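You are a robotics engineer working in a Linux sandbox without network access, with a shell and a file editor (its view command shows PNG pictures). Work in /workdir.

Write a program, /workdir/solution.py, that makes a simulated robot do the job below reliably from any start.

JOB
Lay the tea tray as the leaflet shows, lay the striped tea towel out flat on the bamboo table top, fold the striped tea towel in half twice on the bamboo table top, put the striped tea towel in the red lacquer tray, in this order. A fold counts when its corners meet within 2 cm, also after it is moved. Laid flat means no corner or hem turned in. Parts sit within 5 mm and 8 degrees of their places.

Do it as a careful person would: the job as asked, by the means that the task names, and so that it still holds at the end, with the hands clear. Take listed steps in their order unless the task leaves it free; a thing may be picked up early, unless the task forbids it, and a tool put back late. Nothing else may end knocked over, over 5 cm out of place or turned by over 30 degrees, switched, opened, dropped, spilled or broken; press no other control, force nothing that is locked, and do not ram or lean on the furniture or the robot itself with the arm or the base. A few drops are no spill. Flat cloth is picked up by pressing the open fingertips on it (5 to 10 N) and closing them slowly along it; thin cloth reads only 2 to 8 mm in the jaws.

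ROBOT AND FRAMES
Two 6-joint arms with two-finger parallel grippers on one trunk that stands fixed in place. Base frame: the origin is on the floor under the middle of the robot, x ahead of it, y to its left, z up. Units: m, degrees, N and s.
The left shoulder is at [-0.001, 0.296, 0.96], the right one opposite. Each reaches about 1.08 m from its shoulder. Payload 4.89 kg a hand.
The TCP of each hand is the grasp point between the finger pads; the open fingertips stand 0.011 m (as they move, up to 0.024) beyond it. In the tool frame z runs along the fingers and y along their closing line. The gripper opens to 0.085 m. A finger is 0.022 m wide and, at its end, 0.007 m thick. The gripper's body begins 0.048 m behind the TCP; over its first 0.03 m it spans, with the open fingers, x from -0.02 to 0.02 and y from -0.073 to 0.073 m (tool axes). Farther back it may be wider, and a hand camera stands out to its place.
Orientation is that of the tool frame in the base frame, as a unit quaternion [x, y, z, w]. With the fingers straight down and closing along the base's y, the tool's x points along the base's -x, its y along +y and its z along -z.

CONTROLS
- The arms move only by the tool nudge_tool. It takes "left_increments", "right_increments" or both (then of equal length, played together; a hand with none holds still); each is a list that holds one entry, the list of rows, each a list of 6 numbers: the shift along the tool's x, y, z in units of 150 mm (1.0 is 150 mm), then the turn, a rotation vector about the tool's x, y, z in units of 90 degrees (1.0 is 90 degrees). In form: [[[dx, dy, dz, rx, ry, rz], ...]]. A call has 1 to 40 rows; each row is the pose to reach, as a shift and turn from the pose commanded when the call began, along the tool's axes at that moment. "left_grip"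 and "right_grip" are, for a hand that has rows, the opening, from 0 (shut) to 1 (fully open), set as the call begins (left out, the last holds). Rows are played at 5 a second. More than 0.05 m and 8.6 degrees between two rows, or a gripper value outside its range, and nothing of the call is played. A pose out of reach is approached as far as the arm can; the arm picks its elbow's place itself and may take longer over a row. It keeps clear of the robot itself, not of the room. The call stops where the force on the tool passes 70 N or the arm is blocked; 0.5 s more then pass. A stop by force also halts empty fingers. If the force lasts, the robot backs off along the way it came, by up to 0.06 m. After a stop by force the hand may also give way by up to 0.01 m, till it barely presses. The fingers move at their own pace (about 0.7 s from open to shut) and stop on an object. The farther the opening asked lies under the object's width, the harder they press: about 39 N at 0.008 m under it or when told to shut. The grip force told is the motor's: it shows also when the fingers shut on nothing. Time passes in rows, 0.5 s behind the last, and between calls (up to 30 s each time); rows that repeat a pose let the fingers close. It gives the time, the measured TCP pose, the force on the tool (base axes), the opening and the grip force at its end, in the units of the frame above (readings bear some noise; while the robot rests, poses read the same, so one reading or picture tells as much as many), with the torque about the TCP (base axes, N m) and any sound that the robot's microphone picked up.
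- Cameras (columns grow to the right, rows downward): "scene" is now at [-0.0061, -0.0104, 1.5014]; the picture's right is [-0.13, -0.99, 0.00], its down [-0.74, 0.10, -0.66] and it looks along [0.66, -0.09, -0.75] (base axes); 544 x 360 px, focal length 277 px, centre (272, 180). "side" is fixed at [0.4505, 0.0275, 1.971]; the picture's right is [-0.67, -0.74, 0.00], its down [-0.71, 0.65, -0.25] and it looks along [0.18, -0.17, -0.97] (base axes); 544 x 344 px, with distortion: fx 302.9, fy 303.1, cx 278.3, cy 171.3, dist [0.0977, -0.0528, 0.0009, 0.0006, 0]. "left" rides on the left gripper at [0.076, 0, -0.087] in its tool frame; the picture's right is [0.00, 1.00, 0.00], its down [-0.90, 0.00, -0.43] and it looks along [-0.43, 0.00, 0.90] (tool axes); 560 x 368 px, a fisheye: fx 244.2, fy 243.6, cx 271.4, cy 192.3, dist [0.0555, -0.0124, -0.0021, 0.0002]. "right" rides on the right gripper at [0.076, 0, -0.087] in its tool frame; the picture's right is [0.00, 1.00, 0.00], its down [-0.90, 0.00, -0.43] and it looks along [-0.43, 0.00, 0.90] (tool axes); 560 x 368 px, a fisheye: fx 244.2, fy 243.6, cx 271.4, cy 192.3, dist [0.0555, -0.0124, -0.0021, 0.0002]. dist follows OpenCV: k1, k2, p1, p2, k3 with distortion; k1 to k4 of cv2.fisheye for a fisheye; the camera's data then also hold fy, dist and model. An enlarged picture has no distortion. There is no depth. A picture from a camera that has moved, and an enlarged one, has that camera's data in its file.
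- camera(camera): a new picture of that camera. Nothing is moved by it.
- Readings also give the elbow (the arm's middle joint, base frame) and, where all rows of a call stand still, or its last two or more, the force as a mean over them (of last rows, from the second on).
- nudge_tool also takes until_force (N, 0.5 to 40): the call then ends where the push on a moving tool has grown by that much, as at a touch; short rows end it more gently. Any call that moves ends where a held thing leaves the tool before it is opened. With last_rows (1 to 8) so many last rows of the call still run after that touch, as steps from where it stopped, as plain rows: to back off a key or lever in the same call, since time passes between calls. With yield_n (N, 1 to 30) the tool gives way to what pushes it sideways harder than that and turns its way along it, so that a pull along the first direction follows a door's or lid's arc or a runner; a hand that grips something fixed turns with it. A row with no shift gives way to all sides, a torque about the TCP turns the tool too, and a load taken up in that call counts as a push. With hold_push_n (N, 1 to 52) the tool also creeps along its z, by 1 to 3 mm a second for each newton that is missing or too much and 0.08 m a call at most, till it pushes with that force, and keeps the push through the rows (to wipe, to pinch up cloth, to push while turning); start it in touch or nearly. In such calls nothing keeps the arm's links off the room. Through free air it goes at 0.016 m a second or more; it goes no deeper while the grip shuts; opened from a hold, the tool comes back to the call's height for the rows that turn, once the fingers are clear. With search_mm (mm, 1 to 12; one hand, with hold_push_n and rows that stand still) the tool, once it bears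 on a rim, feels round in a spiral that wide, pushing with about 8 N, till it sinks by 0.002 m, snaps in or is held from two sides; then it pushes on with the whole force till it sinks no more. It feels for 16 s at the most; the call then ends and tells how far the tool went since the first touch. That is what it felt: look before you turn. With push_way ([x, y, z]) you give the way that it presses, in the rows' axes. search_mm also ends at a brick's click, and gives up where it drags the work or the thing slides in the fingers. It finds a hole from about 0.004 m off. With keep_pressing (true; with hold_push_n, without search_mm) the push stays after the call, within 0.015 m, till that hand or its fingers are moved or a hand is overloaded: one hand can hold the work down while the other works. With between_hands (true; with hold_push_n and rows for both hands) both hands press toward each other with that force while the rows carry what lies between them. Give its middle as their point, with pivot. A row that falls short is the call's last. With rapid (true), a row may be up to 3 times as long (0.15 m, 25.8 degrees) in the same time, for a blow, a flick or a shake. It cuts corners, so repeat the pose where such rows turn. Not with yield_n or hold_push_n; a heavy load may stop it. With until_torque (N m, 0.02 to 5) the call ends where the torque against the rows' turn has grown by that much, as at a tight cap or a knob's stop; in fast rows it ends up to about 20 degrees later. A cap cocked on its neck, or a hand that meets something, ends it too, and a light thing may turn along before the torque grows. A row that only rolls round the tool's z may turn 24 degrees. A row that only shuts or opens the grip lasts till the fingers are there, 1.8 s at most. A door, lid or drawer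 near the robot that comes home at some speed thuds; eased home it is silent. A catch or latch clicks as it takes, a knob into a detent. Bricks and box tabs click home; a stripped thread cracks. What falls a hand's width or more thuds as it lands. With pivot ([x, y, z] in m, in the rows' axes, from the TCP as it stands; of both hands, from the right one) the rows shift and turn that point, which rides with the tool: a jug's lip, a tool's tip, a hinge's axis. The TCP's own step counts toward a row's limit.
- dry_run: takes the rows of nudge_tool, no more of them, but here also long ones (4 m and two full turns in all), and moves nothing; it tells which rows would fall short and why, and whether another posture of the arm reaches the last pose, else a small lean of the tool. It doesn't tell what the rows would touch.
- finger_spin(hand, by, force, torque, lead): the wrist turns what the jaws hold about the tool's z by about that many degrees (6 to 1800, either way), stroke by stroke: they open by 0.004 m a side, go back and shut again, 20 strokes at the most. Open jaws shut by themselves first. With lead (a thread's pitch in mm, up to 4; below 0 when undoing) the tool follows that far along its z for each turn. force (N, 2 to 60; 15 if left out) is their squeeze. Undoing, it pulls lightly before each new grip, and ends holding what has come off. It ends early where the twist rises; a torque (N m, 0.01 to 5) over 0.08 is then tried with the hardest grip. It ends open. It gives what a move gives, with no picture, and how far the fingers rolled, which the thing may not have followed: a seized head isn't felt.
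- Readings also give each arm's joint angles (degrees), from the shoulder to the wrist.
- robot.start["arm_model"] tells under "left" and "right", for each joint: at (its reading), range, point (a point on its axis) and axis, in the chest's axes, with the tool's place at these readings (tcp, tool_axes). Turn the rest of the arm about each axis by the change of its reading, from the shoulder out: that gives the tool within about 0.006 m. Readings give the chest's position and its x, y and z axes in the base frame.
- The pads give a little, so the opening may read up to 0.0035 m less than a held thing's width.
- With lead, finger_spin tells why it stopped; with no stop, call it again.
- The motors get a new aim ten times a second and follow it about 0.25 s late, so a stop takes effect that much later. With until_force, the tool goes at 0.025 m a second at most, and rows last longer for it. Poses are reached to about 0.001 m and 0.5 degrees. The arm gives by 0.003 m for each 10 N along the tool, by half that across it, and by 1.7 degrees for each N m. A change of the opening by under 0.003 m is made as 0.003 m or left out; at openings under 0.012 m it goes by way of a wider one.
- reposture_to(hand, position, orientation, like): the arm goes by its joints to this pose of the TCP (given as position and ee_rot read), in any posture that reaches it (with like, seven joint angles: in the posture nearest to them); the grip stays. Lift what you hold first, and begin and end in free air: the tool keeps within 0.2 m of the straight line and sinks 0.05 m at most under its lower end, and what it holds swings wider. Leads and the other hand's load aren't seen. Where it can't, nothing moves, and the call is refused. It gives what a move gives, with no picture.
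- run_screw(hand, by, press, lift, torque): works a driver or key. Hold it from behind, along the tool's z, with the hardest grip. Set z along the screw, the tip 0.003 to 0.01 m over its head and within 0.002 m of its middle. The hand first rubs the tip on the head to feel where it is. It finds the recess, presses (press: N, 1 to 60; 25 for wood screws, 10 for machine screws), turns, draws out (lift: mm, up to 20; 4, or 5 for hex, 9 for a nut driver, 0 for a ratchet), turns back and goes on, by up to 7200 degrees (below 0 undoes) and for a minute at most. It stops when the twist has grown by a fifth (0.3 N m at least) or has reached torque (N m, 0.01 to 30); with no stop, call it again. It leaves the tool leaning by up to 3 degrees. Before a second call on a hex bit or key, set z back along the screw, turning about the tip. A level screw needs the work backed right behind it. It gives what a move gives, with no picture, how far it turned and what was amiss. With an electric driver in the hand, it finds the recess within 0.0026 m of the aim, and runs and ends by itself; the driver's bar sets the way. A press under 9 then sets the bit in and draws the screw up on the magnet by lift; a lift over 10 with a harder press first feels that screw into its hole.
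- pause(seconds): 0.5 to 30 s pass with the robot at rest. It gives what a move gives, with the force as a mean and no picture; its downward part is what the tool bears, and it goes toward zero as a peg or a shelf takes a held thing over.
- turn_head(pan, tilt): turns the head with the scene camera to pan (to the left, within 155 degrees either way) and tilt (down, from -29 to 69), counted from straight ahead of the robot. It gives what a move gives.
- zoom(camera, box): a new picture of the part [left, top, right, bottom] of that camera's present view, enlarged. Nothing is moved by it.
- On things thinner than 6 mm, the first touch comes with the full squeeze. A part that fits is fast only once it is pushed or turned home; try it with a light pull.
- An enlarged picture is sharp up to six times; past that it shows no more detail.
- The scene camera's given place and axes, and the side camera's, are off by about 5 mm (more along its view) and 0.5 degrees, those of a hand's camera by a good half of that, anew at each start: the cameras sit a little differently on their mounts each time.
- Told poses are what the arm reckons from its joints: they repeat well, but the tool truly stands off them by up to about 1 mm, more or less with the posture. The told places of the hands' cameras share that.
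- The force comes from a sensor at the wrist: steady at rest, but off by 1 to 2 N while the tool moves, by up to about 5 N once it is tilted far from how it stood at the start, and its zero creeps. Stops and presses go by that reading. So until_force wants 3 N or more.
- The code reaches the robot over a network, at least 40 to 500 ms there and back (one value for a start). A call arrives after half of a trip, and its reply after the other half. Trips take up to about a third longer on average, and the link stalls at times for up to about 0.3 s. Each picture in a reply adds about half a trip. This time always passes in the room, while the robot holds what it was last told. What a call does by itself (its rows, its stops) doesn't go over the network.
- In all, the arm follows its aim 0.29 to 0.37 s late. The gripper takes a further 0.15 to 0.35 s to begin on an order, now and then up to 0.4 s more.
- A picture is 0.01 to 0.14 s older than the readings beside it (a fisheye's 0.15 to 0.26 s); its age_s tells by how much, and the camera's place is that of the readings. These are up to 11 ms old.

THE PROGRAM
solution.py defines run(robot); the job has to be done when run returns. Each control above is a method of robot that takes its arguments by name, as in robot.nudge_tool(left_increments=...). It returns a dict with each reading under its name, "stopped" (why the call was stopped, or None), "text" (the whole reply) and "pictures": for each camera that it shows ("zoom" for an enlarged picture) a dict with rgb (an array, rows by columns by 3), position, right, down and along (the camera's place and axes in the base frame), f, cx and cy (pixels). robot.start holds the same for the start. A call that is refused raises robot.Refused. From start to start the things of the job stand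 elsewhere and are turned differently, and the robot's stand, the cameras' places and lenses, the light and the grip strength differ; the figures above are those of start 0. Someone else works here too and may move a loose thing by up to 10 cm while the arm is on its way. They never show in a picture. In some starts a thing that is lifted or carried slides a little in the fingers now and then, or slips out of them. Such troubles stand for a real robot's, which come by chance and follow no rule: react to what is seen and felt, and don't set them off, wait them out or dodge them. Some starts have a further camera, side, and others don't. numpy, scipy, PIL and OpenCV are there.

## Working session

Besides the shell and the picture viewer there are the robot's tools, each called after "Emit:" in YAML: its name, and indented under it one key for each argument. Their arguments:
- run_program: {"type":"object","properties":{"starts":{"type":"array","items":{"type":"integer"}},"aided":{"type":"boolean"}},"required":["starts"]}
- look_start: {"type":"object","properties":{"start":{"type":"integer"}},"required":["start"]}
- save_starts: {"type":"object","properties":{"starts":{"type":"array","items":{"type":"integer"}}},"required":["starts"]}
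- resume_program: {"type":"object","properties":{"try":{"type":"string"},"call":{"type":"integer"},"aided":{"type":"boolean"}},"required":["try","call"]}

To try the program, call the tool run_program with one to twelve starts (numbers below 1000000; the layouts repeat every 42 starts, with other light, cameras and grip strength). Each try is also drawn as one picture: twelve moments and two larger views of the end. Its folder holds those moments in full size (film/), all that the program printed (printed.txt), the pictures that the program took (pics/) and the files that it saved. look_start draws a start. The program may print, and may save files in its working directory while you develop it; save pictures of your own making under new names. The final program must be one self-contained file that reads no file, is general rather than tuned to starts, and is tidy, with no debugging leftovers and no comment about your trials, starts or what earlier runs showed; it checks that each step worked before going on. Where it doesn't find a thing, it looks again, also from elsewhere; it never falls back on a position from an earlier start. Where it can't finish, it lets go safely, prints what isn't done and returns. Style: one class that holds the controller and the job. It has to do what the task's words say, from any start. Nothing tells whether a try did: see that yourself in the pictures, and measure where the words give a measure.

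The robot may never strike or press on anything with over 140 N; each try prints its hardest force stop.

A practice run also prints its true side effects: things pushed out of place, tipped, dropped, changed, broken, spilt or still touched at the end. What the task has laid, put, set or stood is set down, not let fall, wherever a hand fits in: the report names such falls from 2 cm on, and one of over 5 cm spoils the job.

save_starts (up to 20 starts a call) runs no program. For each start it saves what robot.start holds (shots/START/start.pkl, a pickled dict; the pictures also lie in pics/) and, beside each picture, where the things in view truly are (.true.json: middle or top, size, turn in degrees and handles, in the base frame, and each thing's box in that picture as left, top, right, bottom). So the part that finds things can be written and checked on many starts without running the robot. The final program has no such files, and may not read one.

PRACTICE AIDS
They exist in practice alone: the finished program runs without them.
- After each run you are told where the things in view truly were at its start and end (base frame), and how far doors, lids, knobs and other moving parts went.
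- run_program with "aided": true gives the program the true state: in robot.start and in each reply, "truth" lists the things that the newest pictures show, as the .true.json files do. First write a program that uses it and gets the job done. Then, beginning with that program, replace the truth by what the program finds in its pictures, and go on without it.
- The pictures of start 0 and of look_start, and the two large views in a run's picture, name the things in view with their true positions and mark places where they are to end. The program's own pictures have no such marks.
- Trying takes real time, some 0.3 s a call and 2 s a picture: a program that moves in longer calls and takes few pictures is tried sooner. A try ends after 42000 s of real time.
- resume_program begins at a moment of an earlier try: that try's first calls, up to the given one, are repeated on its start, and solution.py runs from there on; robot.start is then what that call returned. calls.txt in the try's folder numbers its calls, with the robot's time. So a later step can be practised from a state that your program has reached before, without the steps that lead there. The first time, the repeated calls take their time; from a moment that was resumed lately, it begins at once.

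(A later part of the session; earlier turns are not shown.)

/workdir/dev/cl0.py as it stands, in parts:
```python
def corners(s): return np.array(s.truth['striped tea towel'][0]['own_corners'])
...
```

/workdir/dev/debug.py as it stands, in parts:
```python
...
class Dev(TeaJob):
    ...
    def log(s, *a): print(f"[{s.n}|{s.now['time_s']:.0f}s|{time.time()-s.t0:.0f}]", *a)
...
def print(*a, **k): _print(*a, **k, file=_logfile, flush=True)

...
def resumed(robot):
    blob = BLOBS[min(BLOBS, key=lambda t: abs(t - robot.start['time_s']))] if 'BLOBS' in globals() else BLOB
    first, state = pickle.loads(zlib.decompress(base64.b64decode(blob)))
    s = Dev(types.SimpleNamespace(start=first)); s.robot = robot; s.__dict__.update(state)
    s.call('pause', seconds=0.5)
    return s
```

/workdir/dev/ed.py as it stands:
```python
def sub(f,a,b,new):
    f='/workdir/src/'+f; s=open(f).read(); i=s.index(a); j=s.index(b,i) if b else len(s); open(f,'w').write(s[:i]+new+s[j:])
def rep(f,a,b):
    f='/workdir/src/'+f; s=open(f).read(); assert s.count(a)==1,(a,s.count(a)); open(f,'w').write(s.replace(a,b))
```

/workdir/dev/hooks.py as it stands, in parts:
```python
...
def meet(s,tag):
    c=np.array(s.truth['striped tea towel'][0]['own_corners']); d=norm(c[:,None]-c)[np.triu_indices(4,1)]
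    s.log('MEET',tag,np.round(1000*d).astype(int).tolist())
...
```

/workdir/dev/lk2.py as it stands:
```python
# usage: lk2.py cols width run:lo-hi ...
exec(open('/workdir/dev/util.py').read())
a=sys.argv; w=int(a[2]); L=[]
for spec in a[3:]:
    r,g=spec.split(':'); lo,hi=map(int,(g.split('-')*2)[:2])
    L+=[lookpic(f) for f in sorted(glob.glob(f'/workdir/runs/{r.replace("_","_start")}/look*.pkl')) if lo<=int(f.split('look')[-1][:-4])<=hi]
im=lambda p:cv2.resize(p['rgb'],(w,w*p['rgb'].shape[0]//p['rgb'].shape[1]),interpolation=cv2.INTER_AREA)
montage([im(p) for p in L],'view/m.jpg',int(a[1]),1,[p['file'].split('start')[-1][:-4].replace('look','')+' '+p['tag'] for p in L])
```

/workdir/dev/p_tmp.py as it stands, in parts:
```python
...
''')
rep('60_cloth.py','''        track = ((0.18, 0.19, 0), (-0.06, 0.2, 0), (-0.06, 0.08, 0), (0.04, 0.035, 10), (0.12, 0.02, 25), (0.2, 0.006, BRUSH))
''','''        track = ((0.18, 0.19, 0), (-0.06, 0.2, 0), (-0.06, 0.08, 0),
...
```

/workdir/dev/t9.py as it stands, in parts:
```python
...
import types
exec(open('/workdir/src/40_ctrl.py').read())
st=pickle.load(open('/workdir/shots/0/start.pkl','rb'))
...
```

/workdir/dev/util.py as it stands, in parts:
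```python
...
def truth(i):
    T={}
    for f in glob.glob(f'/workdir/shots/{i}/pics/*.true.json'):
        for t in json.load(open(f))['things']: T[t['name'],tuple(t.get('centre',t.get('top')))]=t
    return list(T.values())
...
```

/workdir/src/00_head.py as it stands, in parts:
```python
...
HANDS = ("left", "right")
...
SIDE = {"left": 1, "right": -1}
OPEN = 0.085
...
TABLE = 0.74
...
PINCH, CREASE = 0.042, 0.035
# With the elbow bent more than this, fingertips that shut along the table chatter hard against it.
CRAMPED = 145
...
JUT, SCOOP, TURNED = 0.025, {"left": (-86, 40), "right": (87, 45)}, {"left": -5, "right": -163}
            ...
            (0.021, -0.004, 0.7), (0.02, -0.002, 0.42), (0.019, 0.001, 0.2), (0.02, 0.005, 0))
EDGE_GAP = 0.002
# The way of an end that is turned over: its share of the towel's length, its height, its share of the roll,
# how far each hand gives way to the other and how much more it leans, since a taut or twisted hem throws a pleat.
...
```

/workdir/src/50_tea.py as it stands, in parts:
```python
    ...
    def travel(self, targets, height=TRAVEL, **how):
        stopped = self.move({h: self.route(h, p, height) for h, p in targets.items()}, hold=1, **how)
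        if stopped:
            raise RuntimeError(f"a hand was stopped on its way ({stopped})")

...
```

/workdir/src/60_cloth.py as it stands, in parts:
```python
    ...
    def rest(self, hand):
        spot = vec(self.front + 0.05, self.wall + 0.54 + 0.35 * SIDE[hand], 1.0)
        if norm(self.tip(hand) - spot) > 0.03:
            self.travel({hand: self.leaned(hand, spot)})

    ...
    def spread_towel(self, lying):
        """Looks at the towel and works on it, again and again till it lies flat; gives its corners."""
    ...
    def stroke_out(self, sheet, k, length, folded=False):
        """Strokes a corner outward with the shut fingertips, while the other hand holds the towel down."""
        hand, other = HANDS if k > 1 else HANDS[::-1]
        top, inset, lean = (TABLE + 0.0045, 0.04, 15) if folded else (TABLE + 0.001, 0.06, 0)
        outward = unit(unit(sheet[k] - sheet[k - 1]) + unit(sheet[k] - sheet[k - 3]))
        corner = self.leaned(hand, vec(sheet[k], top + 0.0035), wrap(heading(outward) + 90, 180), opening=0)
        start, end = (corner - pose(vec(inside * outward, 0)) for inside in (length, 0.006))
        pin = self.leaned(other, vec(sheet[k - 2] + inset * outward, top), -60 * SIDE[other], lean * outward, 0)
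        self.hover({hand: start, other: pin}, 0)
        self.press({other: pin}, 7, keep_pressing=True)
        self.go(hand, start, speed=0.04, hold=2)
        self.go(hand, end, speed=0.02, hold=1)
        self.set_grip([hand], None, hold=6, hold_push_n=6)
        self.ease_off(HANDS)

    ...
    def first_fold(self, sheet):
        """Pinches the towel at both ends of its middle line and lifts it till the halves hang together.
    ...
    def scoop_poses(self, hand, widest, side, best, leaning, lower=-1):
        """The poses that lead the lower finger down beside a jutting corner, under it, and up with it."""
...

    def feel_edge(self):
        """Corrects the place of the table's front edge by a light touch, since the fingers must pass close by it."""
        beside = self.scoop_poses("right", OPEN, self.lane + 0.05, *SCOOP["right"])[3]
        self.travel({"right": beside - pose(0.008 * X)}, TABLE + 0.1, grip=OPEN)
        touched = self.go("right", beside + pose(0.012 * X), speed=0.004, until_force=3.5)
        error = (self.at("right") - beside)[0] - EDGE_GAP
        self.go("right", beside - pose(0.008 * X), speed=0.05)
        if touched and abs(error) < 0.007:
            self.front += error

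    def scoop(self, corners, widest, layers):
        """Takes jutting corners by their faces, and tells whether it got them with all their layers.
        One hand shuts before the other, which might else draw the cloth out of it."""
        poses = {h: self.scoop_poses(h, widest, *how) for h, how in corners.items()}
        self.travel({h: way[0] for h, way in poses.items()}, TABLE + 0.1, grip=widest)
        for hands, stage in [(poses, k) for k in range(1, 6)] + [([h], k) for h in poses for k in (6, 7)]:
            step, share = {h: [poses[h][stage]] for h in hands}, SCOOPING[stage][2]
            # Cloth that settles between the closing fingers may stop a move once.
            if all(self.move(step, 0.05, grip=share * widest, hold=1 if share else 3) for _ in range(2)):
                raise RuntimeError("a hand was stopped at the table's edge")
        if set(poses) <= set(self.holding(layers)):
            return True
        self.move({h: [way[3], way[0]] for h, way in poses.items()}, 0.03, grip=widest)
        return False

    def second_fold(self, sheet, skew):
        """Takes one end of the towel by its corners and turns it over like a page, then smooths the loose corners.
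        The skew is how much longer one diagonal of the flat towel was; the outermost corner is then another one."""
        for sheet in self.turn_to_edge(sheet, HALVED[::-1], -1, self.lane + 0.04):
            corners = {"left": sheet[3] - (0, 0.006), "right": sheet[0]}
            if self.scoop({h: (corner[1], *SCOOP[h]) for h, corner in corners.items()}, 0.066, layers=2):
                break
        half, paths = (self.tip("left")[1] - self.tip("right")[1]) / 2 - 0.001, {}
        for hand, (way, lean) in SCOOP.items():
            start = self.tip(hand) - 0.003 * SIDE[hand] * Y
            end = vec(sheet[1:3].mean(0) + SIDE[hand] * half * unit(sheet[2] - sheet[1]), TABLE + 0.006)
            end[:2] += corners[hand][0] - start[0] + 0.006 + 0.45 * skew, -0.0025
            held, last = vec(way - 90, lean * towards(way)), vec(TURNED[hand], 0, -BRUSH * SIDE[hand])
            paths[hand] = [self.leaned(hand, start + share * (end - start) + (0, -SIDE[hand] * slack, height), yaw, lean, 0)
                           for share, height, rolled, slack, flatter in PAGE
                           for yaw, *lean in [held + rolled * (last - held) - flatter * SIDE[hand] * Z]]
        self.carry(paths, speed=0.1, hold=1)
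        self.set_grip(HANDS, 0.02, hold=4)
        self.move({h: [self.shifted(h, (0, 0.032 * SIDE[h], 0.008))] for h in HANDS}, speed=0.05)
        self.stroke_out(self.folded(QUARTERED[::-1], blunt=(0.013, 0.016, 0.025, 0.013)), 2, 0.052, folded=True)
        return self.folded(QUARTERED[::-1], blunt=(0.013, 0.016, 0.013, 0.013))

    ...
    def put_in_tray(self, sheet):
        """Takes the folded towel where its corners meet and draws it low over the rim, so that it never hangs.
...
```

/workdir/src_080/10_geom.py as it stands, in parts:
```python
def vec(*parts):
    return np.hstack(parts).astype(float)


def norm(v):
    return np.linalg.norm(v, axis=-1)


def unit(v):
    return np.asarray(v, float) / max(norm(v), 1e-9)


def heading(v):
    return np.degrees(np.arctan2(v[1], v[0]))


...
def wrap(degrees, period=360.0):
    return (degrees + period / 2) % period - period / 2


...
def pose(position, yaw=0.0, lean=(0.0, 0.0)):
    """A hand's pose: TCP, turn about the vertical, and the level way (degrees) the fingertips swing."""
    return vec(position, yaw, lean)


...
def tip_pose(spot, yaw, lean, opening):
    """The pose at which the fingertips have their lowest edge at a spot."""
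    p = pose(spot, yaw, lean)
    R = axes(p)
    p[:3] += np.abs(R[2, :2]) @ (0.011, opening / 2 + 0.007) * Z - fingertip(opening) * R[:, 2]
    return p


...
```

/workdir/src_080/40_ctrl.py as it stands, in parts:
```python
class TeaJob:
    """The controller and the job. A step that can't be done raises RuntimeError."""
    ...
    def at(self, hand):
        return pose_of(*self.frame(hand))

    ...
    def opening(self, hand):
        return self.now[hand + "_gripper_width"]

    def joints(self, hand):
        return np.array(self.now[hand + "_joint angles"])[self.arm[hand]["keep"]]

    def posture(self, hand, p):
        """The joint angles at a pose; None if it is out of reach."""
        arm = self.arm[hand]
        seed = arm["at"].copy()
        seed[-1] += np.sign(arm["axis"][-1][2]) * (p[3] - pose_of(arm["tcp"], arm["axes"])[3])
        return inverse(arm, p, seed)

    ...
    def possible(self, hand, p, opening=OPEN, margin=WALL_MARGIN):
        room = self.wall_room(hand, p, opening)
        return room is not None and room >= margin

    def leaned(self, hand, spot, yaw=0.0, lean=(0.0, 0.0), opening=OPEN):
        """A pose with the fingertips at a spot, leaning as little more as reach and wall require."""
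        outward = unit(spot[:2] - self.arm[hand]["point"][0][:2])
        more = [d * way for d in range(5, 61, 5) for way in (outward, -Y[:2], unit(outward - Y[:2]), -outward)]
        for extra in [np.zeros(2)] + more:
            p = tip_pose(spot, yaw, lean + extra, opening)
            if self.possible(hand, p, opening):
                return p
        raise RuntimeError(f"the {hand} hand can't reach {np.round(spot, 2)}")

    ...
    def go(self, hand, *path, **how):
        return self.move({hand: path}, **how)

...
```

```bash
cd /workdir && awk -F'[][|]' '$2>=255' runs/093_start441/log.txt | grep -v "CHECKPOINT\|   tips\|TOWEL carry\|hang_taut\|pinch {" | cut -c1-190 | head -130
```

```text
[262|580s|1000] JAWS 4 [0.0081, 0.0849] [[-1.5, -2.6, 0.8], [-0.4, 0.0, -0.1]]
[263|580s|1001] TOWEL faces [[-20, 493, 9], [-18, 487, 2], [-13, 502, -1], [-15, 495, -2]] 0.25 0.766 [0.0081, 0.0849]
[267|590s|1064] TOWEL laid [[272, 828, 21], [268, 827, 14], [281, 825, 5], [244, 819, 5]] 0.25 0.774 [0.0047, 0.0849]
[272|602s|1087] TOWEL check2 [[291, 844, 10], [285, 840, 5], [291, 832, 5], [244, 819, 5]] 0.26 0.77 [0.022, 0.0849]
[272|602s|1087] SHEET False ([154.0, 189.0, 141.0, 181.0], 0.0018, [2.0, 14.0, 13.0, 2.0]) area 1.031
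[272|602s|1087] put_towel_down [] -> None
[274|603s|1088] find_red_tray [] -> [[0.555, 0.0681], -7.6961]
[276|606s|1090] TOWEL check0 [[291, 844, 10], [285, 840, 5], [291, 832, 5], [244, 819, 5]] 0.26 0.77 [0.022, 0.0849]
[276|606s|1090] SHEET False None area 0.165
[282|624s|1162] take_outermost ['view', 45, 0.035] -> left
[289|644s|1228] put_towel_down [] -> None
[292|651s|1233] TOWEL check0 [[94, 401, 9], [261, 454, 1], [344, 487, 1], [176, 489, 1]] 0.34 0.784 [0.0496, 0.0849]
[292|651s|1233] SHEET False ([293.0, 131.0, 304.0, 134.0], 0.0355, [30.0, 12.0, 30.0, 23.0]) area 0.347
[297|666s|1274] take_outermost ['view', 45, 0.01] -> right
[303|684s|1326] put_towel_down [] -> None
[305|687s|1329] TOWEL check0 [[268, 499, 1], [146, 440, 34], [125, 300, 1], [260, 522, 4]] 0.33 0.785 [0.0496, 0.0853]
[305|687s|1329] SHEET False ([332.0, 136.0, 202.0, 187.0], 0.0177, [52.0, 14.0, 4.0, 15.0]) area 0.330
[310|702s|1376] take_outermost ['view', 45, 0.035] -> right
[317|719s|1418] take_outermost ['view', 135, 0.035] -> right
[324|736s|1465] take_outermost ['view', -45, 0.035] -> right
[331|755s|1524] put_towel_down [] -> None
[333|758s|1526] TOWEL check0 [[140, 394, 5], [323, 440, 1], [292, 495, 5], [134, 388, 11]] 0.35 0.775 [0.0496, 0.0849]
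[333|758s|1526] SHEET False ([300.0, 139.0, 247.0, 144.0], 0.0256, [15.0, 33.0, 4.0, 4.0]) area 0.354
[338|769s|1545] take_outermost ['view', 45, 0.01] -> right
[345|788s|1592] put_towel_down [] -> None
[347|791s|1594] TOWEL check0 [[160, 456, 2], [120, 351, 10], [30, 225, 12], [194, 488, 1]] 0.34 0.789 [0.0496, 0.0853]
[347|791s|1594] SHEET False ([209.0, 151.0, 146.0, 338.0], 0.0218, [6.0, 8.0, 1.0, 33.0]) area 0.339
[352|808s|1636] take_ends ['view'] -> True
[360|822s|1685] lay_doubled [] -> None
[363|830s|1690] TOWEL check0 [[274, 641, 1], [261, 358, 1], [51, 293, 15], [57, 634, 1]] 0.72 0.779 [0.0505, 0.0853]
[363|830s|1690] SHEET False ([259.0, 305.0, 265.0, 284.0], 0.0316, [2.0, 38.0, 23.0, 1.0]) area 0.717
[363|830s|1690] put_leaflet_back ['view'] -> None
[368|848s|1740] take_short_edge ['view'] -> {'right': -30.0, 'left': -105.6021}
[376|868s|1809] draw_over_edge [{'right': -30.0, 'left': -105.6021}] -> None
[379|875s|1813] TOWEL check0 [[360, 308, 5], [64, 419, 15], [128, 668, 22], [307, 569, 14]] 0.79 0.768 [0.0499, 0.0853]
[379|875s|1813] SHEET False ([348.0, 310.0, 237.0, 294.0], 0.005, [20.0, 0.0, 5.0, 6.0]) area 0.815
[384|892s|1856] take_edge [{'left': [[0.4738, -0.015], [-0.3622, -0.9321], [0.9321, -0.3622]], 'right': [[0.3803, -0.2856], [0.2564, 0.9666], [0.9666, -0.2564]]}] -> {'left': -75.0, 'right':
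[400|925s|1940] lay_flat [{'left': -75.0, 'right': 90.0}] -> None
[403|932s|1945] TOWEL check0 [[377, 317, 1], [37, 324, 8], [18, 603, 5], [342, 581, 1]] 0.98 0.754 [0.0, 0.0849]
[403|932s|1945] SHEET True ([355.0, 291.0, 357.0, 299.0], 0.0027, [13.0, 1.0, 21.0, 4.0]) area 0.995
[405|935s|1947] seeming_jut [[0.713100016117096, -0.37299999594688416]] -> 0.006
[413|955s|1979] stroke_out [[[0.3582000136375427, -0.3831000030040741], [0.713100016117096, -0.37299999594688416], [0.7080000042915344, -0.0820000022649765], [0.35100001096725464, -0.0846000
[416|963s|1987] STOP stopped in row 6 (right hand): the force on the tool passed its limit at 97 N (the readings are from after the stop); the commanded pose is now the measured one
[416|963s|1987] SPIKE stroke_out {'hold_push_n': 7, 'keep_pressing': True} {'left': ([0.6626, -0.1286, 0.7993, -44.5607, 0.0435, 0.1061], [33.0, 55.0, 60.0, 115.0, 90.0, -12.0]), 'right': ([
[421|976s|2024] stroke_out [[[0.3582000136375427, -0.3831000030040741], [0.713100016117096, -0.37299999594688416], [0.7080000042915344, -0.0820000022649765], [0.35100001096725464, -0.0846000
[424|982s|2030] TOWEL check0 [[394, 355, 1], [62, 337, 16], [54, 616, 5], [369, 614, 1]] 0.91 0.756 [0.0, 0.0849]
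[424|982s|2030] SHEET False ([335.0, 281.0, 337.0, 286.0], 0.0028, [5.0, 0.0, 14.0, 1.0]) area 0.906
[429|1000s|2079] take_edge [{'left': [[0.7256, -0.0485], [0.0066, -1.0], [-1.0, -0.0066]], 'right': [[0.725, -0.3327], [-0.0066, 1.0], [-1.0, -0.0066]]}] -> {'left': -90.0, 'right': 90.0}
[437|1016s|2133] draw_over_edge [{'left': -90.0, 'right': 90.0}] -> None
[440|1024s|2138] TOWEL check0 [[344, 306, 1], [59, 304, 16], [38, 590, 4], [351, 569, 12]] 0.87 0.762 [0.0505, 0.0849]
[440|1024s|2138] SHEET False ([315.0, 290.0, 318.0, 296.0], 0.0018, [7.0, 2.0, 2.0, 4.0]) area 0.887
[445|1039s|2171] take_edge [{'left': [[0.3717, -0.098], [0.0342, -0.9994], [0.9994, 0.0342]], 'right': [[0.3886, -0.3967], [-0.0926, 0.9957], [0.9957, 0.0926]]}] -> {'left': -90.0, 'right': 
[461|1071s|2254] lay_flat [{'left': -90.0, 'right': 90.0}] -> None
[464|1077s|2259] TOWEL check0 [[372, 297, 1], [37, 311, 10], [22, 589, 4], [344, 563, 1]] 0.99 0.75 [0.0, 0.0853]
[464|1077s|2259] SHEET True ([357.0, 293.0, 352.0, 297.0], 0.0021, [13.0, 6.0, 20.0, 4.0]) area 0.992
[466|1081s|2262] seeming_jut [[0.7141000032424927, -0.3926999866962433]] -> 0.0053
[474|1101s|2306] stroke_out [[[0.35670000314712524, -0.3950999975204468], [0.7141000032424927, -0.3926999866962433], [0.7077999711036682, -0.09939999878406525], [0.35589998960494995, -0.0983
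[482|1120s|2346] stroke_out [[[0.35670000314712524, -0.3950999975204468], [0.7141000032424927, -0.3926999866962433], [0.7077999711036682, -0.09939999878406525], [0.35589998960494995, -0.0983
[490|1140s|2391] stroke_out [[[0.35670000314712524, -0.3950999975204468], [0.7141000032424927, -0.3926999866962433], [0.7077999711036682, -0.09939999878406525], [0.35589998960494995, -0.0983
[493|1147s|2396] TOWEL check0 [[398, 324, 1], [53, 323, 16], [49, 610, 6], [370, 588, 2]] 0.98 0.758 [0.0, 0.0853]
[493|1147s|2396] SHEET False ([347.0, 293.0, 342.0, 296.0], 0.004, [5.0, 2.0, 12.0, 3.0]) area 0.967
[498|1165s|2436] take_ends ['view'] -> True
[506|1181s|2489] lay_doubled [] -> None
[509|1189s|2494] TOWEL check0 [[49, 177, 8], [256, 455, 1], [49, 638, 11], [224, 372, 1]] 0.55 0.758 [0.0505, 0.0853]
[509|1189s|2494] SHEET False ([251.0, 124.0, 264.0, 461.0], 0.0116, [5.0, 1.0, 0.0, 1.0]) area 0.547
[509|1189s|2494] put_leaflet_back ['view'] -> None
[514|1206s|2540] take_short_edge ['view'] -> {'right': -0.0, 'left': -116.2919}
[522|1223s|2592] draw_over_edge [{'right': -0.0, 'left': -116.2919}] -> None
[525|1230s|2597] TOWEL check0 [[6, 322, 3], [352, 319, 1], [367, 572, 2], [104, 427, 4]] 0.71 0.767 [0.0499, 0.0849]
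[525|1230s|2597] SHEET False ([363.0, 263.0, 343.0, 170.0], 0.0089, [3.0, 18.0, 4.0, 4.0]) area 0.716
[529|1241s|2610] STOP stopped in row 1 (left hand): the held thing left the tool; the commanded pose is now the measured one
[530|1243s|2618] take_ends ['view'] -> True
[538|1257s|2673] lay_doubled [] -> None
[541|1265s|2678] TOWEL check0 [[71, 183, 2], [267, 460, 1], [46, 629, 15], [157, 405, 11]] 0.5 0.767 [0.0499, 0.0853]
[541|1265s|2678] SHEET False ([141.0, 212.0, 282.0, 455.0], 0.0104, [9.0, 1.0, 5.0, 1.0]) area 0.489
[541|1265s|2678] put_leaflet_back ['view'] -> None
[546|1281s|2720] take_short_edge ['view'] -> {'right': -0.0, 'left': -124.6835}
[554|1298s|2773] draw_over_edge [{'right': -0.0, 'left': -124.6835}] -> None
[557|1305s|2778] TOWEL check0 [[10, 303, 1], [355, 327, 1], [366, 577, 12], [66, 570, 7]] 0.9 0.762 [0.0505, 0.0853]
[557|1305s|2778] SHEET False ([366.0, 268.0, 321.0, 292.0], 0.0039, [10.0, 18.0, 6.0, 21.0]) area 0.908
[562|1322s|2821] take_edge [{'left': [[0.4038, -0.0983], [-0.4575, -0.8892], [0.8892, -0.4575]], 'right': [[0.3469, -0.3915], [-0.0104, 0.9999], [0.9999, 0.0104]]}] -> {'left': 0.0, 'right':
[578|1354s|2902] lay_flat [{'left': 0.0, 'right': 0.0}] -> None
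[581|1361s|2907] TOWEL check0 [[54, 291, 1], [400, 362, 1], [345, 643, 9], [26, 562, 4]] 0.97 0.751 [0.0, 0.0853]
[581|1361s|2907] SHEET True ([358.0, 292.0, 348.0, 290.0], 0.0021, [5.0, 10.0, 1.0, 15.0]) area 0.976
[583|1365s|2910] seeming_jut [[0.7411999702453613, -0.33149999380111694]] -> 0.0
[591|1386s|2949] stroke_out [[[0.3901999890804291, -0.4009000062942505], [0.7411999702453613, -0.33149999380111694], [0.6779999732971191, -0.04670000076293945], [0.33730000257492065, -0.1160
[599|1406s|2991] stroke_out [[[0.3901999890804291, -0.4009000062942505], [0.7411999702453613, -0.33149999380111694], [0.6779999732971191, -0.04670000076293945], [0.33730000257492065, -0.1160
[602|1412s|2995] TOWEL check0 [[54, 291, 1], [401, 360, 1], [345, 643, 9], [22, 564, 9]] 0.98 0.752 [0.0, 0.0853]
[602|1412s|2995] SHEET True ([357.0, 292.0, 348.0, 290.0], 0.0023, [5.0, 8.0, 1.0, 12.0]) area 0.978
[604|1416s|2998] seeming_jut [[0.7404999732971191, -0.3321000039577484]] -> 0.0
[609|1436s|3041] take_edge [{'left': [[0.3408, -0.1149], [0.1332, -0.9911], [0.9911, 0.1332]], 'right': [[0.3896, -0.401], [-0.192, 0.9814], [0.9814, 0.192]]}] -> {'left': -90.0, 'right': 90
[617|1453s|3096] draw_over_edge [{'left': -90.0, 'right': 90.0}] -> None
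[620|1460s|3101] TOWEL check0 [[337, 302, 7], [43, 306, 10], [40, 597, 1], [356, 580, 11]] 0.91 0.759 [0.0499, 0.0853]
[620|1460s|3101] SHEET False ([327.0, 295.0, 323.0, 288.0], 0.0015, [5.0, 1.0, 1.0, 1.0]) area 0.906
[625|1476s|3140] take_edge [{'left': [[0.3755, -0.0955], [-0.0083, -1.0], [1.0, -0.0083]], 'right': [[0.3804, -0.3859], [-0.0812, 0.9967], [0.9967, 0.0812]]}] -> {'left': -90.0, 'right': 90.
[641|1509s|3220] lay_flat [{'left': -90.0, 'right': 90.0}] -> None
[644|1515s|3224] TOWEL check0 [[375, 301, 5], [23, 307, 11], [23, 601, 2], [359, 580, 1]] 0.98 0.751 [0.0, 0.0849]
[644|1515s|3224] SHEET True ([356.0, 295.0, 353.0, 297.0], 0.0024, [3.0, 1.0, 10.0, 2.0]) area 1.000
[646|1519s|3227] seeming_jut [[0.7120000123977661, -0.3905999958515167]] -> 0.0099
[651|1540s|3269] take_ends ['view'] -> True
[659|1555s|3311] lay_doubled [] -> None
[662|1563s|3316] TOWEL check0 [[56, 182, 10], [266, 459, 1], [60, 643, 6], [250, 385, 1]] 0.55 0.759 [0.0496, 0.0853]
[662|1563s|3316] SHEET False ([265.0, 112.0, 266.0, 461.0], 0.01, [4.0, 0.0, 1.0, 2.0]) area 0.550
[662|1563s|3316] put_leaflet_back ['view'] -> None
[667|1579s|3357] take_short_edge ['view'] -> {'right': -0.0, 'left': -124.5873}
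[675|1596s|3406] draw_over_edge [{'right': -0.0, 'left': -124.5873}] -> None
[678|1604s|3410] TOWEL check0 [[11, 314, 1], [359, 322, 1], [368, 574, 6], [98, 415, 4]] 0.73 0.766 [0.0505, 0.0853]
[678|1604s|3410] SHEET False ([363.0, 261.0, 341.0, 177.0], 0.0072, [2.0, 16.0, 6.0, 3.0]) area 0.725
[683|1624s|3458] take_ends ['view'] -> True
[691|1639s|3515] lay_doubled [] -> None
[694|1647s|3520] TOWEL check0 [[172, 549, 10], [61, 246, 8], [286, 348, 11], [112, 618, 12]] 0.6 0.768 [0.0496, 0.0849]
[694|1647s|3520] SHEET False ([285.0, 348.0, 115.0, 347.0], 0.0187, [10.0, 8.0, 34.0, 1.0]) area 0.606
[694|1647s|3520] put_leaflet_back ['view'] -> None
[699|1665s|3556] take_short_edge ['view'] -> {'left': 0.0, 'right': -42.0257}
[707|1682s|3603] draw_over_edge [{'left': 0.0, 'right': -42.0257}] -> None
[710|1688s|3607] TOWEL check0 [[16, 294, 1], [342, 342, 1], [354, 595, 3], [18, 575, 13]] 0.96 0.767 [0.0505, 0.0853]
[710|1688s|3607] SHEET False ([342.0, 282.0, 359.0, 295.0], 0.0027, [5.0, 20.0, 3.0, 14.0]) area 0.958
```

```bash
cd /workdir && cat > dev/f9.py <<'EOF'
import re,glob,ast,numpy as np
R=[]
for d in sorted(glob.glob('/workdir/runs/0[6-9][0-9]_start*')):
    if d.split('/')[-1][:3]<'065': continue
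    try: L=open(d+'/log.txt').read().split('\n')
    except OSError: continue
    for i,l in enumerate(L):
        m=re.search(r'TOWEL faces (\[\[.*\]\]) \S+ \S+ \[(\S+), (\S+)\]',l)
        if m and float(m[3])>.08 and float(m[2])<.02:
            n=next((k for k in L[i+1:] if 'TOWEL check2' in k),None)
            if not n: continue
            C=np.array(ast.literal_eval(re.search(r'\[\[.*\]\]',n)[0])); F=np.array(ast.literal_eval(m[1]))
            R.append((float(m[2]),round(np.linalg.norm(C[:,None]-C,axis=-1).max()),F[:,2].min(),d[14:]))
R.sort(); print(len(R)); print(R[:8]); print(R[-14:])
EOF
python3 dev/f9.py; python3 dev/lk2.py 3 440 093_441:250-272
```

```text
94
[(0.0024, 305, np.int64(-24), '079_start531'), (0.0038, 9, np.int64(21), '069_start391'), (0.0038, 13, np.int64(16), '074_start463'), (0.0039, 9, np.int64(19), '067_start299'), (0.0039, 11, np.int64(26), '093_start267'), (0.0039, 12, np.int64(19), '067_start294'), (0.0039, 12, np.int64(25), '093_start436'), (0.0039, 13, np.int64(20), '065_start107')]
[(0.0045, 17, np.int64(20), '065_start100'), (0.0045, 20, np.int64(14), '067_start319'), (0.0046, 10, np.int64(17), '093_start565'), (0.0046, 10, np.int64(23), '093_start427'), (0.0048, 23, np.int64(5), '068_start341'), (0.0048, 27, np.int64(3), '074_start478'), (0.0049, 14, np.int64(19), '079_start513'), (0.005, 6, np.int64(20), '093_start86'), (0.0055, 16, np.int64(19), '068_start342'), (0.0056, 16, np.int64(19), '066_start269'), (0.006, 25, np.int64(7), '088_start33'), (0.0073, 15, np.int64(24), '065_start107'), (0.0073, 18, np.int64(19), '068_start337'), (0.0081, 53, np.int64(-2), '093_start441')]
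```

View /workdir/view/m.jpg

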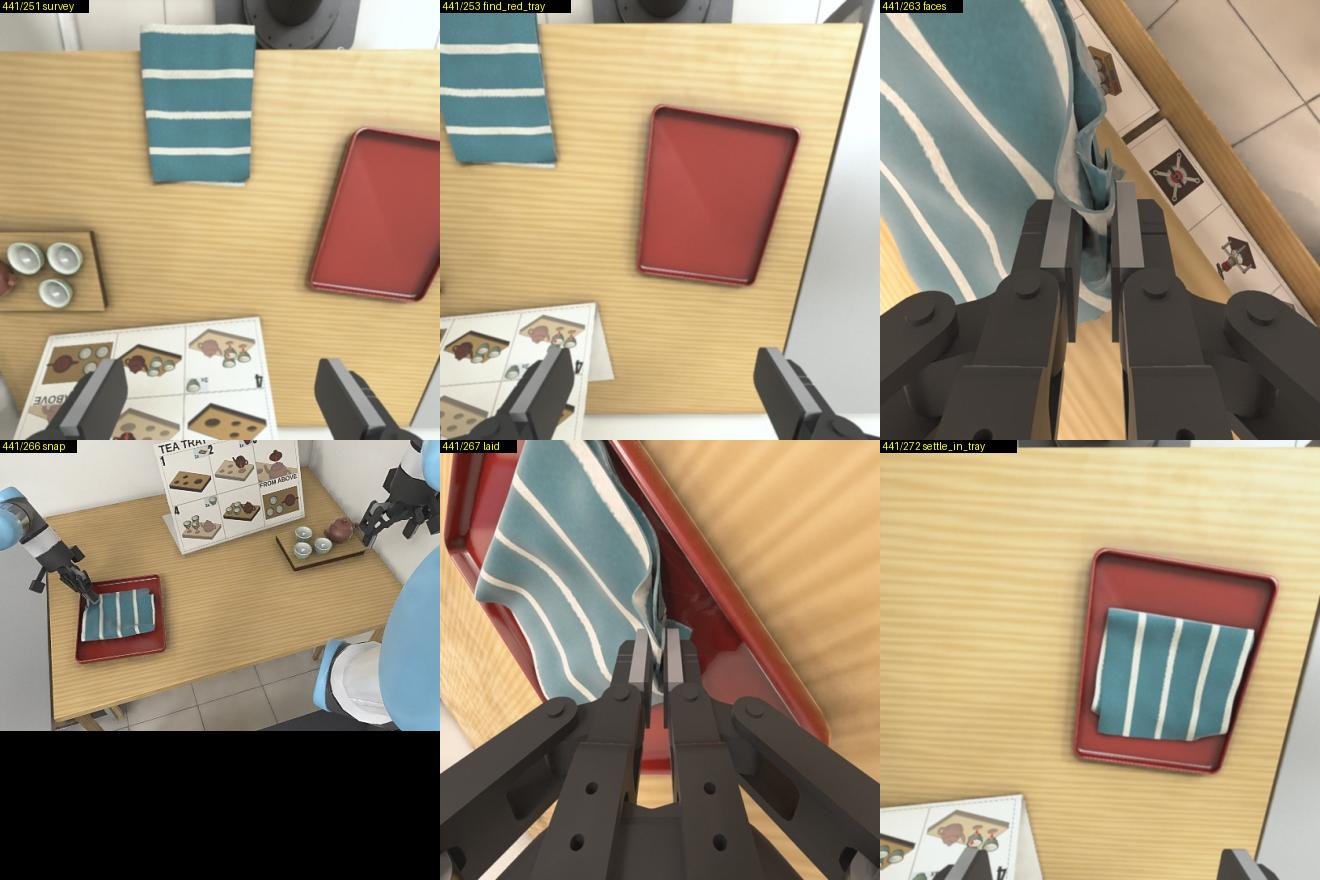

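```bash
cd /workdir && python3 - <<'EOF'
exec(open('dev/ed.py').read())
sub('60_cloth.py','    def feel_edge(self):','    def scoop(self, corners','''    def feel_edge(self):
        """Corrects the place of the table's front edge by a light touch, since the fingers must pass close by it."""
        self.rest("right")
        beside = self.scoop_poses("left", SCOOP_OPENING, self.lane + 0.1, *SCOOP["left"])[3]
        self.travel({"left": beside - pose(0.008 * X)}, TABLE + 0.1, grip=SCOOP_OPENING)
        touched = self.go("left", beside + pose(0.012 * X), speed=0.004, until_force=3.5)
        error = (self.at("left") - beside)[0] - EDGE_GAP - TOUCH_GIVE
        self.go("left", beside - pose(0.008 * X), speed=0.05)
        if touched and abs(error) < 0.007:
            self.front += error

''')
rep('60_cloth.py','for h, corner in corners.items()}, 0.066, layers=2):','for h, corner in corners.items()}, SCOOP_OPENING, layers=2):')
rep('00_head.py','''EDGE_GAP = 0.002
''','''# How wide the jaws are for that, how near they pass the table's edge, and how far the arm gives at a light touch.
SCOOP_OPENING, EDGE_GAP, TOUCH_GIVE = 0.066, 0.002, 0.0007
''')
rep('00_head.py','fingertips that shut along the table chatter hard against it.','fingertips that press on the table chatter hard against it.')
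rep('40_ctrl.py','''    def leaned(self, hand, spot, yaw=0.0, lean=(0.0, 0.0), opening=OPEN):
        """A pose with the fingertips at a spot, leaning as little more as reach and wall require."""''','''    def leaned(self, hand, spot, yaw=0.0, lean=(0.0, 0.0), opening=OPEN, elbow=np.inf):
        """A pose with the fingertips at a spot, leaning as little more as reach, wall and the elbow's limit require."""''')
rep('40_ctrl.py','''            if self.possible(hand, p, opening):
                return p''','''            if self.possible(hand, p, opening) and self.posture(hand, p)[2] < elbow:
                return p''')
rep('60_cloth.py','''wrap(heading(outward) + 90, 180), opening=0)''','''wrap(heading(outward) + 90, 180), opening=0, elbow=CRAMPED)''')
rep('60_cloth.py','''-60 * SIDE[other], lean * outward, 0)''','''-60 * SIDE[other], lean * outward, 0, CRAMPED)''')
EOF
cat > dev/t110.py <<'EOF'
exec(open('/workdir/dev/util.py').read())
import types,collections
exec(''.join(open(f).read() for f in sorted(glob.glob('/workdir/src/[4-6]*.py'))))
done=set()
for d in sorted(glob.glob('runs/0[6-9]*_start*')):
    S=sorted(glob.glob(d+'/state*.pkl'))
    if not S: continue
    st=pickle.load(open(S[0],'rb'))
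    if st.get('lane') is None: continue
    k=(round(st['front']*20),round(st['wall']*20))
    if k in done: continue
    done.add(k)
    s=TeaJob.__new__(TeaJob); s.__dict__.update(st); out=[]
    for x0 in (.005,.03):
      sheet=np.array([(x0,-.149),(x0+.355,-.149),(x0+.355,.149),(x0,.149)])+(s.front,s.lane)
      for k in range(4):
        hand, other = HANDS if k > 1 else HANDS[::-1]
        outward = unit(unit(sheet[k] - sheet[k - 1]) + unit(sheet[k] - sheet[k - 3]))
        try:
            c=s.leaned(hand, vec(sheet[k], TABLE+.0045), wrap(heading(outward) + 90, 180), opening=0, elbow=CRAMPED)
            p=s.leaned(other, vec(sheet[k - 2] + .06 * outward, TABLE+.001), -60 * SIDE[other], 0*outward, 0, CRAMPED)
            out.append((k,c[4:].round().tolist(),round(s.posture(hand,c)[2]),p[4:].round().tolist(),round(s.posture(other,p)[2])))
        except RuntimeError as e: out.append((k,'NO'))
    print(round(s.front,3),round(s.wall,2),[o for o in out if o[1]=='NO' or np.any(o[1]) or np.any(o[3])])
    # the elbow in the other presses
    e=[]
    for x,y in ((.069-JUT,s.lane+.04),(.069-JUT,s.lane),(.17,s.lane)):
        for h in HANDS:
            q=s.posture(h,tip_pose(vec(s.front+x,y,TABLE+.005),0,(0,0),OPEN)); e.append(None if q is None else round(q[2]))
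    print('    slide',e)
EOF
python3 dev/t110.py; grep -n "CRAMPED" src/*.py | cut -c1-200; awk 'length>125{print FILENAME": "FNR": "length}' src/*.py
```

```text
0.433 -0.59 []
    slide [98, 118, 92, 122, 74, 103]
0.483 -0.64 [(2, [4.0, -2.0], 29, [0.0, 0.0], 122)]
    slide [83, 116, 76, 120, 53, 99]
0.433 -0.69 []
    slide [81, 128, 73, 131, 53, 111]
0.385 -0.64 [(0, [-5.0, -1.0], 145, [0.0, 0.0], 63), (0, [0.0, -5.0], 144, [0.0, 0.0], 57)]
    slide [94, 130, 88, 134, 71, 116]
0.533 -0.69 [(0, [0.0, 0.0], 127, [12.0, -9.0], 29), (2, [13.0, -8.0], 21, [0.0, 0.0], 120), (0, [0.0, 0.0], 123, [17.0, -11.0], 29), (2, [21.0, -13.0], 32, [0.0, 0.0], 116)]
    slide [62, 114, 53, 116, None, 95]
0.535 -0.64 [(0, [0.0, 0.0], 126, [4.0, -3.0], 23), (2, [9.0, -5.0], 27, [0.0, 0.0], 117), (0, [0.0, 0.0], 122, [9.0, -5.0], 24), (2, [13.0, -7.0], 27, [0.0, 0.0], 113)]
    slide [74, 109, 67, 112, 39, 90]
0.433 -0.64 []
    slide [86, 125, 79, 128, 60, 109]
0.333 -0.69 [(0, [-20.0, -2.0], 143, [0.0, 0.0], 63), (2, [0.0, 0.0], 61, [-10.0, -2.0], 143), (0, [-15.0, -2.0], 143, [0.0, 0.0], 57), (2, [0.0, 0.0], 56, [-5.0, -1.0], 143)]
    slide [89, 142, 81, 146, 67, 128]
0.485 -0.59 []
    slide [90, 112, 83, 115, 62, 96]
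0.383 -0.59 [(0, [0.0, -5.0], 145, [0.0, 0.0], 70)]
    slide [102, 125, 96, 129, 80, 112]
src/00_head.py:58:CRAMPED = 145
src/60_cloth.py:55:                    and self.posture(hand, above(p, 0.03))[2] < CRAMPED):
src/60_cloth.py:342:        corner = self.leaned(hand, vec(sheet[k], top + 0.0035), wrap(heading(outward) + 90, 180), opening=0, elbow=CRAMPED)
src/60_cloth.py:344:        pin = self.leaned(other, vec(sheet[k - 2] + inset * outward, top), -60 * SIDE[other], lean * outward, 0, CRAMPED)
```

```bash
cd /workdir && ls -d runs/07[5-8]*; cut -c1-220 runs/077_*/log.txt | head -50; grep -h SPIKE runs/0[7-9]*/log.txt | cut -c1-380
```

```text
runs/076_start489
runs/077_start21
runs/077_start483
runs/078_start21
runs/078_start483
[2|5s|2] POSE [ 0.3812 -0.3434  0.7665 18.1693  9.5014  3.1183]
[2|5s|2] hover [-0.1 -0.9 30. ] [-0.   0.1  0.2] [-0.2, 0.3, 0.1] [-15.3, 1.6, 0.0, 156.9, 166.9, 84.4, -33.1] 0.0418
[3|7s|3] down [-0.4  0.4  1.8] [0.2 0.1 0.2] [0.6, -0.8, -0.4] [-15.0, 11.1, 0.0, 158.0, 177.5, 84.4, -33.0] 0.0415
[4|9s|4] press [ 1.   0.7 -2.4] [ 0.2 -0.   0. ] [-1.0, -0.6, 7.9] [-14.8, 12.8, 0.0, 157.9, 179.1, 84.5, -32.8] 0.0418
[5|11s|5] STOP stopped in row 1 (right hand): the force on the tool passed its limit at 93 N (the readings are from after the stop); the commanded pose is now the measured one
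[5|11s|5] shut [0.8 0.  1.5] [ 0.2 -0.3 -0.2] [3.4, -1.1, 4.7] [-14.7, 11.1, 0.0, 157.5, 176.7, 84.8, -32.8] 0.0
[6|13s|6] lift [ 0.6  0.3 48.3] [ 0.2 -0.5 -0.3] [0.2, -0.2, -0.6] [-14.5, -3.6, 0.0, 155.1, 159.5, 85.0, -32.5] 0.0
[7|16s|7] POSE [ 0.3701 -0.3407  0.7665 51.366   6.2434  7.8115]
[7|16s|7] hover [ 0.1 -0.2 30.3] [0. 0. 0.] [0.7, -0.5, -0.2] [-18.6, -1.4, 0.0, 156.5, 158.6, 80.5, -69.7] 0.0418
[8|17s|8] down [ 0.1 -0.1  2.3] [0. 0. 0.] [-0.2, -0.8, 0.4] [-18.6, 7.9, 0.0, 157.9, 169.3, 80.5, -69.7] 0.0418
[9|19s|9] press [ 0.6  1.  -2.8] [ 0.  -0.1 -0. ] [-1.5, 0.5, 6.2] [-18.3, 9.7, 0.0, 158.0, 171.2, 80.6, -69.4] 0.0418
[10|21s|10] STOP stopped in row 1 (right hand): the held thing left the tool; the commanded pose is now the measured one
[10|21s|10] shut [ 0.4  1.2 -0.8] [ 0.  -0.4 -0.3] [-1.1, -0.7, 0.4] [-17.8, 8.9, 0.0, 157.5, 169.7, 81.1, -69.0] 0.0
[11|23s|11] lift [ 0.6  1.3 49.1] [ 0.  -0.2 -0.3] [-0.3, -0.2, -0.5] [-17.8, -6.5, 0.0, 155.0, 152.0, 81.1, -68.9] 0.0
[12|26s|12] POSE [ 0.375  -0.33    0.7649 90.      0.      0.    ]
[12|26s|12] hover [ 0.3 -0.4 29.6] [ 0.  -0.1 -0.2] [-0.2, -0.1, 0.0] [-8.1, 2.6, 0.0, 150.0, 152.6, 90.2, -98.1] 0.0415
[13|28s|13] down [-0.3  0.2  2. ] [0.  0.1 0.2] [0.1, -0.7, 0.4] [-8.4, 9.5, 0.0, 151.5, 161.1, 89.7, -98.4] 0.0415
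[14|30s|14] press [ 0.   0.2 -2.5] [0.  0.1 0.1] [-1.4, -0.1, 7.4] [-8.3, 10.7, 0.0, 151.5, 162.3, 89.9, -98.3] 0.0418
[15|32s|15] STOP stopped in row 1 (right hand): the force on the tool passed its limit at 180 N (the readings are from after the stop); the commanded pose is now the measured one
[15|32s|15] shut [0.3 0.1 1.7] [ 0.2 -0.2 -0. ] [2.6, -0.4, 3.8] [-8.1, 9.6, 0.0, 151.2, 160.7, 90.0, -98.2] 0.0
[16|34s|16] lift [-0.2  0.2 48.5] [ 0.  -0.2  0. ] [-0.4, -0.3, -0.1] [-8.1, -1.8, 0.0, 148.9, 146.8, 90.0, -98.2] 0.0
[17|36s|17] POSE [ 0.36   -0.33    0.7649 80.      0.      0.    ]
[17|36s|17] hover [-0.2  0.8 30.2] [0. 0. 0.] [-0.3, -0.5, -0.1] [-8.5, 0.3, 0.0, 152.3, 152.6, 90.0, -88.6] 0.0415
[18|37s|18] down [ 0.7 -0.8  2.4] [ 0.   0.1 -0.1] [-0.7, 0.4, 0.0] [-8.8, 7.9, 0.0, 153.5, 161.5, 90.0, -88.8] 0.0415
[19|39s|19] press [ 0.7 -0.6 -2.9] [0. 0. 0.] [-2.0, -0.3, 10.0] [-8.8, 9.4, 0.0, 153.6, 163.1, 90.0, -88.8] 0.0418
[20|42s|21] STOP stopped in row 2 (right hand): the force on the tool passed its limit at 81 N (the readings are from after the stop); the commanded pose is now the measured one
[20|42s|21] shut [ 0.8 -0.3 -0.9] [0. 0. 0.] [-1.2, -0.2, 4.3] [-8.6, 8.9, 0.0, 153.5, 162.4, 90.0, -88.7] 0.0
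[21|44s|22] lift [ 0.5 -0.1 49.3] [ 0.   0.1 -0.1] [-0.4, -0.4, -0.1] [-8.6, -4.3, 0.0, 151.0, 146.8, 90.0, -88.7] 0.0
[22|46s|23] POSE [ 0.3701 -0.3407  0.7665 51.366   6.2434  7.8115]
[22|46s|23] hover [ 0.1 -0.2 29.9] [ 0.3 -0.1  0. ] [0.3, -0.2, 0.0] [-18.5, -1.1, 0.0, 156.5, 158.7, 80.7, -69.9] 0.0415
[23|48s|24] down [ 0.1 -0.2  2. ] [-0.2 -0.  -0.1] [0.2, -0.4, 0.2] [-18.4, 8.0, 0.0, 157.8, 169.3, 80.7, -69.3] 0.0415
[24|50s|25] press [ 0.9  0.5 -2.5] [-0.2 -0.1 -0.2] [-0.7, -0.6, 7.4] [-18.1, 9.7, 0.0, 157.8, 171.1, 80.8, -69.0] 0.0418
[25|52s|26] STOP stopped in row 1 (right hand): the force on the tool passed its limit at 194 N (the readings are from after the stop); the commanded pose is now the measured one
[25|52s|26] shut [ 1.1 -0.5  3.1] [-0.1 -0.3 -0.4] [4.7, -1.4, 6.6] [-18.0, 7.6, 0.0, 157.5, 168.4, 81.1, -69.1] 0.0
[26|54s|27] lift [ 0.8  0.1 48.7] [-0.1 -0.4 -0.4] [0.2, -0.1, -0.3] [-18.0, -6.4, 0.0, 154.9, 151.8, 81.1, -69.0] 0.0
[27|56s|28] POSE [ 0.385  -0.33    0.7649 60.      0.      0.    ]
[27|56s|28] hover [-0.5  0.3 29.8] [0.1 0.1 0.1] [-0.4, -0.2, 0.4] [-8.0, 3.7, 0.0, 148.7, 152.4, 89.9, -68.1] 0.0415
[28|58s|28] down [0.4 0.1 2. ] [0.1 0.1 0.1] [-0.7, -0.5, 0.6] [-8.1, 10.5, 0.0, 149.8, 160.2, 89.9, -68.2] 0.0415
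[29|60s|29] press [ 0.9 -0.2 -2.4] [0.1 0.1 0.1] [-2.3, 0.6, 6.5] [-8.0, 11.7, 0.0, 149.9, 161.6, 89.9, -68.1] 0.0418
[30|62s|30] STOP stopped in row 2 (right hand): the force on the tool passed its limit at 107 N (the readings are from after the stop); the commanded pose is now the measured one
[30|62s|30] shut [ 0.8  0.1 -0.6] [ 0.1 -0.4  0.2] [1.0, -0.2, 1.1] [-8.0, 11.2, 0.0, 149.6, 160.4, 89.9, -68.2] 0.0
[31|64s|31] lift [ 0.2 -0.4 49.2] [ 0.1 -0.4  0.2] [0.1, 0.4, 0.3] [-8.1, -0.4, 0.0, 147.3, 146.5, 89.8, -68.2] 0.0
[32|68s|33] POSE [  0.385   -0.3      0.7649 -45.       0.       0.    ]
[32|68s|33] hover [ 0.5  0.5 29.9] [-0.   0.1 -0. ] [-0.2, 0.3, 0.8] [-2.3, 5.0, 0.0, 147.2, 152.2, 90.1, 42.7] 0.0415
[33|70s|34] down [-0.1 -0.2  2.2] [-0.   0.1 -0. ] [-0.2, -0.2, 0.0] [-2.4, 11.3, 0.0, 148.4, 159.8, 90.1, 42.6] 0.0415
[34|72s|35] press [-0.2 -0.2 -2.5] [-0.   0.1 -0. ] [-1.9, -0.5, 7.6] [-2.4, 12.5, 0.0, 148.5, 161.0, 90.1, 42.6] 0.0418
[35|73s|36] STOP stopped in row 1 (right hand): the held thing left the tool; the commanded pose is now the measured one
[35|73s|36] shut [ 0.1  0.5 -0.6] [-0.  0.  0.] [-0.2, -0.2, -0.6] [-2.4, 12.0, 0.0, 148.5, 160.5, 90.0, 42.7] 0.0
[36|75s|37] lift [ 0.1  0.5 49.3] [-0.   0.1 -0. ] [0.1, -0.4, -0.1] [-2.4, 0.8, 0.0, 146.2, 147.1, 90.0, 42.7] 0.0
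[2|6s|3] POSE [ 0.3812 -0.3434  0.7665 18.1693  9.5014  3.1183]
[416|963s|1987] SPIKE stroke_out {'hold_push_n': 7, 'keep_pressing': True} {'left': ([0.6626, -0.1286, 0.7993, -44.5607, 0.0435, 0.1061], [33.0, 55.0, 60.0, 115.0, 90.0, -12.0]), 'right': ([0.4009, -0.341, 0.7683, 59.9022, -0.0572, 0.0993], [-10.0, 11.0, 148.0, 159.0, 90.0, -70.0])}
```

```bash
cd /workdir && python3 - <<'EOF'
exec(open('dev/ed.py').read())
rep('60_cloth.py','''        corner = self.leaned(hand, vec(sheet[k], top + 0.0035), wrap(heading(outward) + 90, 180), opening=0, elbow=CRAMPED)
''','''        yaw, shut = wrap(heading(outward) + 90, 180), {"opening": 0, "elbow": CRAMPED - 3}
        corner = self.leaned(hand, vec(sheet[k], top + 0.0035), yaw, **shut)
''')
rep('60_cloth.py','''-60 * SIDE[other], lean * outward, 0, CRAMPED)''','''-60 * SIDE[other], lean * outward, **shut)''')
EOF
sed -i 's/elbow=CRAMPED/elbow=142/; s/0, CRAMPED)/0, 142)/' dev/t110.py; python3 dev/t110.py | grep -v slide | cut -c1-260
cat > dev/e41.py <<'EOF'
def feel_edge(s):
    e=lambda:round(1000*(s.front-s.truth['bamboo table top'][0]['top'][0]+.35),1)
    a=e(); TeaJob.feel_edge(s); s.log('FRONT',a,e())
Dev.feel_edge=feel_edge
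def holding(s,layers=1):
    if layers>1: s.log('JAWS',layers,[s.opening(h) for h in HANDS],[s.now[h+'_force'] for h in HANDS])
    return TeaJob.holding(s,layers)
Dev.holding=holding
_press=TeaJob.press
def press(s,p,f,**k):
    _press(s,p,f,**k); s.log('PRESS',{h:(round(s.joints(h)[2]),s.now[h+'_force']) for h in p})
Dev.press=press
LIMIT=1100
def run(robot):
    global S
    try:
        s=S=resumed(robot); s.front-=.0025; s.feel_edge()
        flat=s.spread_towel('flat'); skew = norm(flat[0] - flat[2]) - norm(flat[1] - flat[3])
        s.put_in_tray(s.second_fold(s.first_fold(flat), skew)); meet(s,'end'); s.log('END')
    except Exception: print(traceback.format_exc())
EOF
ls shots/441 2>/dev/null; ls runs/093_start441/state1*
```

```text
0.433 -0.59 []
0.483 -0.64 [(2, [4.0, -2.0], 29, [0.0, 0.0], 122)]
0.433 -0.69 [(0, [-5.0, -1.0], 139, [0.0, 0.0], 41)]
0.385 -0.64 [(0, [-10.0, -3.0], 141, [0.0, 0.0], 63), (0, [-5.0, -1.0], 141, [0.0, 0.0], 57)]
0.533 -0.69 [(0, [0.0, 0.0], 127, [12.0, -9.0], 29), (2, [13.0, -8.0], 21, [0.0, 0.0], 120), (0, [0.0, 0.0], 123, [17.0, -11.0], 29), (2, [21.0, -13.0], 32, [0.0, 0.0], 116)]
0.535 -0.64 [(0, [0.0, 0.0], 126, [4.0, -3.0], 23), (2, [9.0, -5.0], 27, [0.0, 0.0], 117), (0, [0.0, 0.0], 122, [9.0, -5.0], 24), (2, [13.0, -7.0], 27, [0.0, 0.0], 113)]
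0.433 -0.64 [(0, [0.0, -5.0], 141, [0.0, 0.0], 48)]
0.333 -0.69 [(0, [-25.0, -3.0], 139, [0.0, 0.0], 63), (2, [0.0, 0.0], 61, [-15.0, -3.0], 139), (0, [-20.0, -2.0], 139, [0.0, 0.0], 57), (2, [0.0, 0.0], 56, [-10.0, -2.0], 139)]
0.485 -0.59 []
0.383 -0.59 [(0, [-9.0, -4.0], 139, [0.0, 0.0], 70), (0, [0.0, -5.0], 141, [0.0, 0.0], 65)]
pics
start.pkl
runs/093_start441/state102.pkl
runs/093_start441/state118.pkl
runs/093_start441/state134.pkl
runs/093_start441/state163.pkl
runs/093_start441/state181.pkl
runs/093_start441/state191.pkl
```

Emit:
save_starts:
  starts: [441]

```text
shots/441: start.pkl, pics/000_scene.true.json, pics/000_right.true.json, pics/000_left.true.json, pics/000_side.true.json
```

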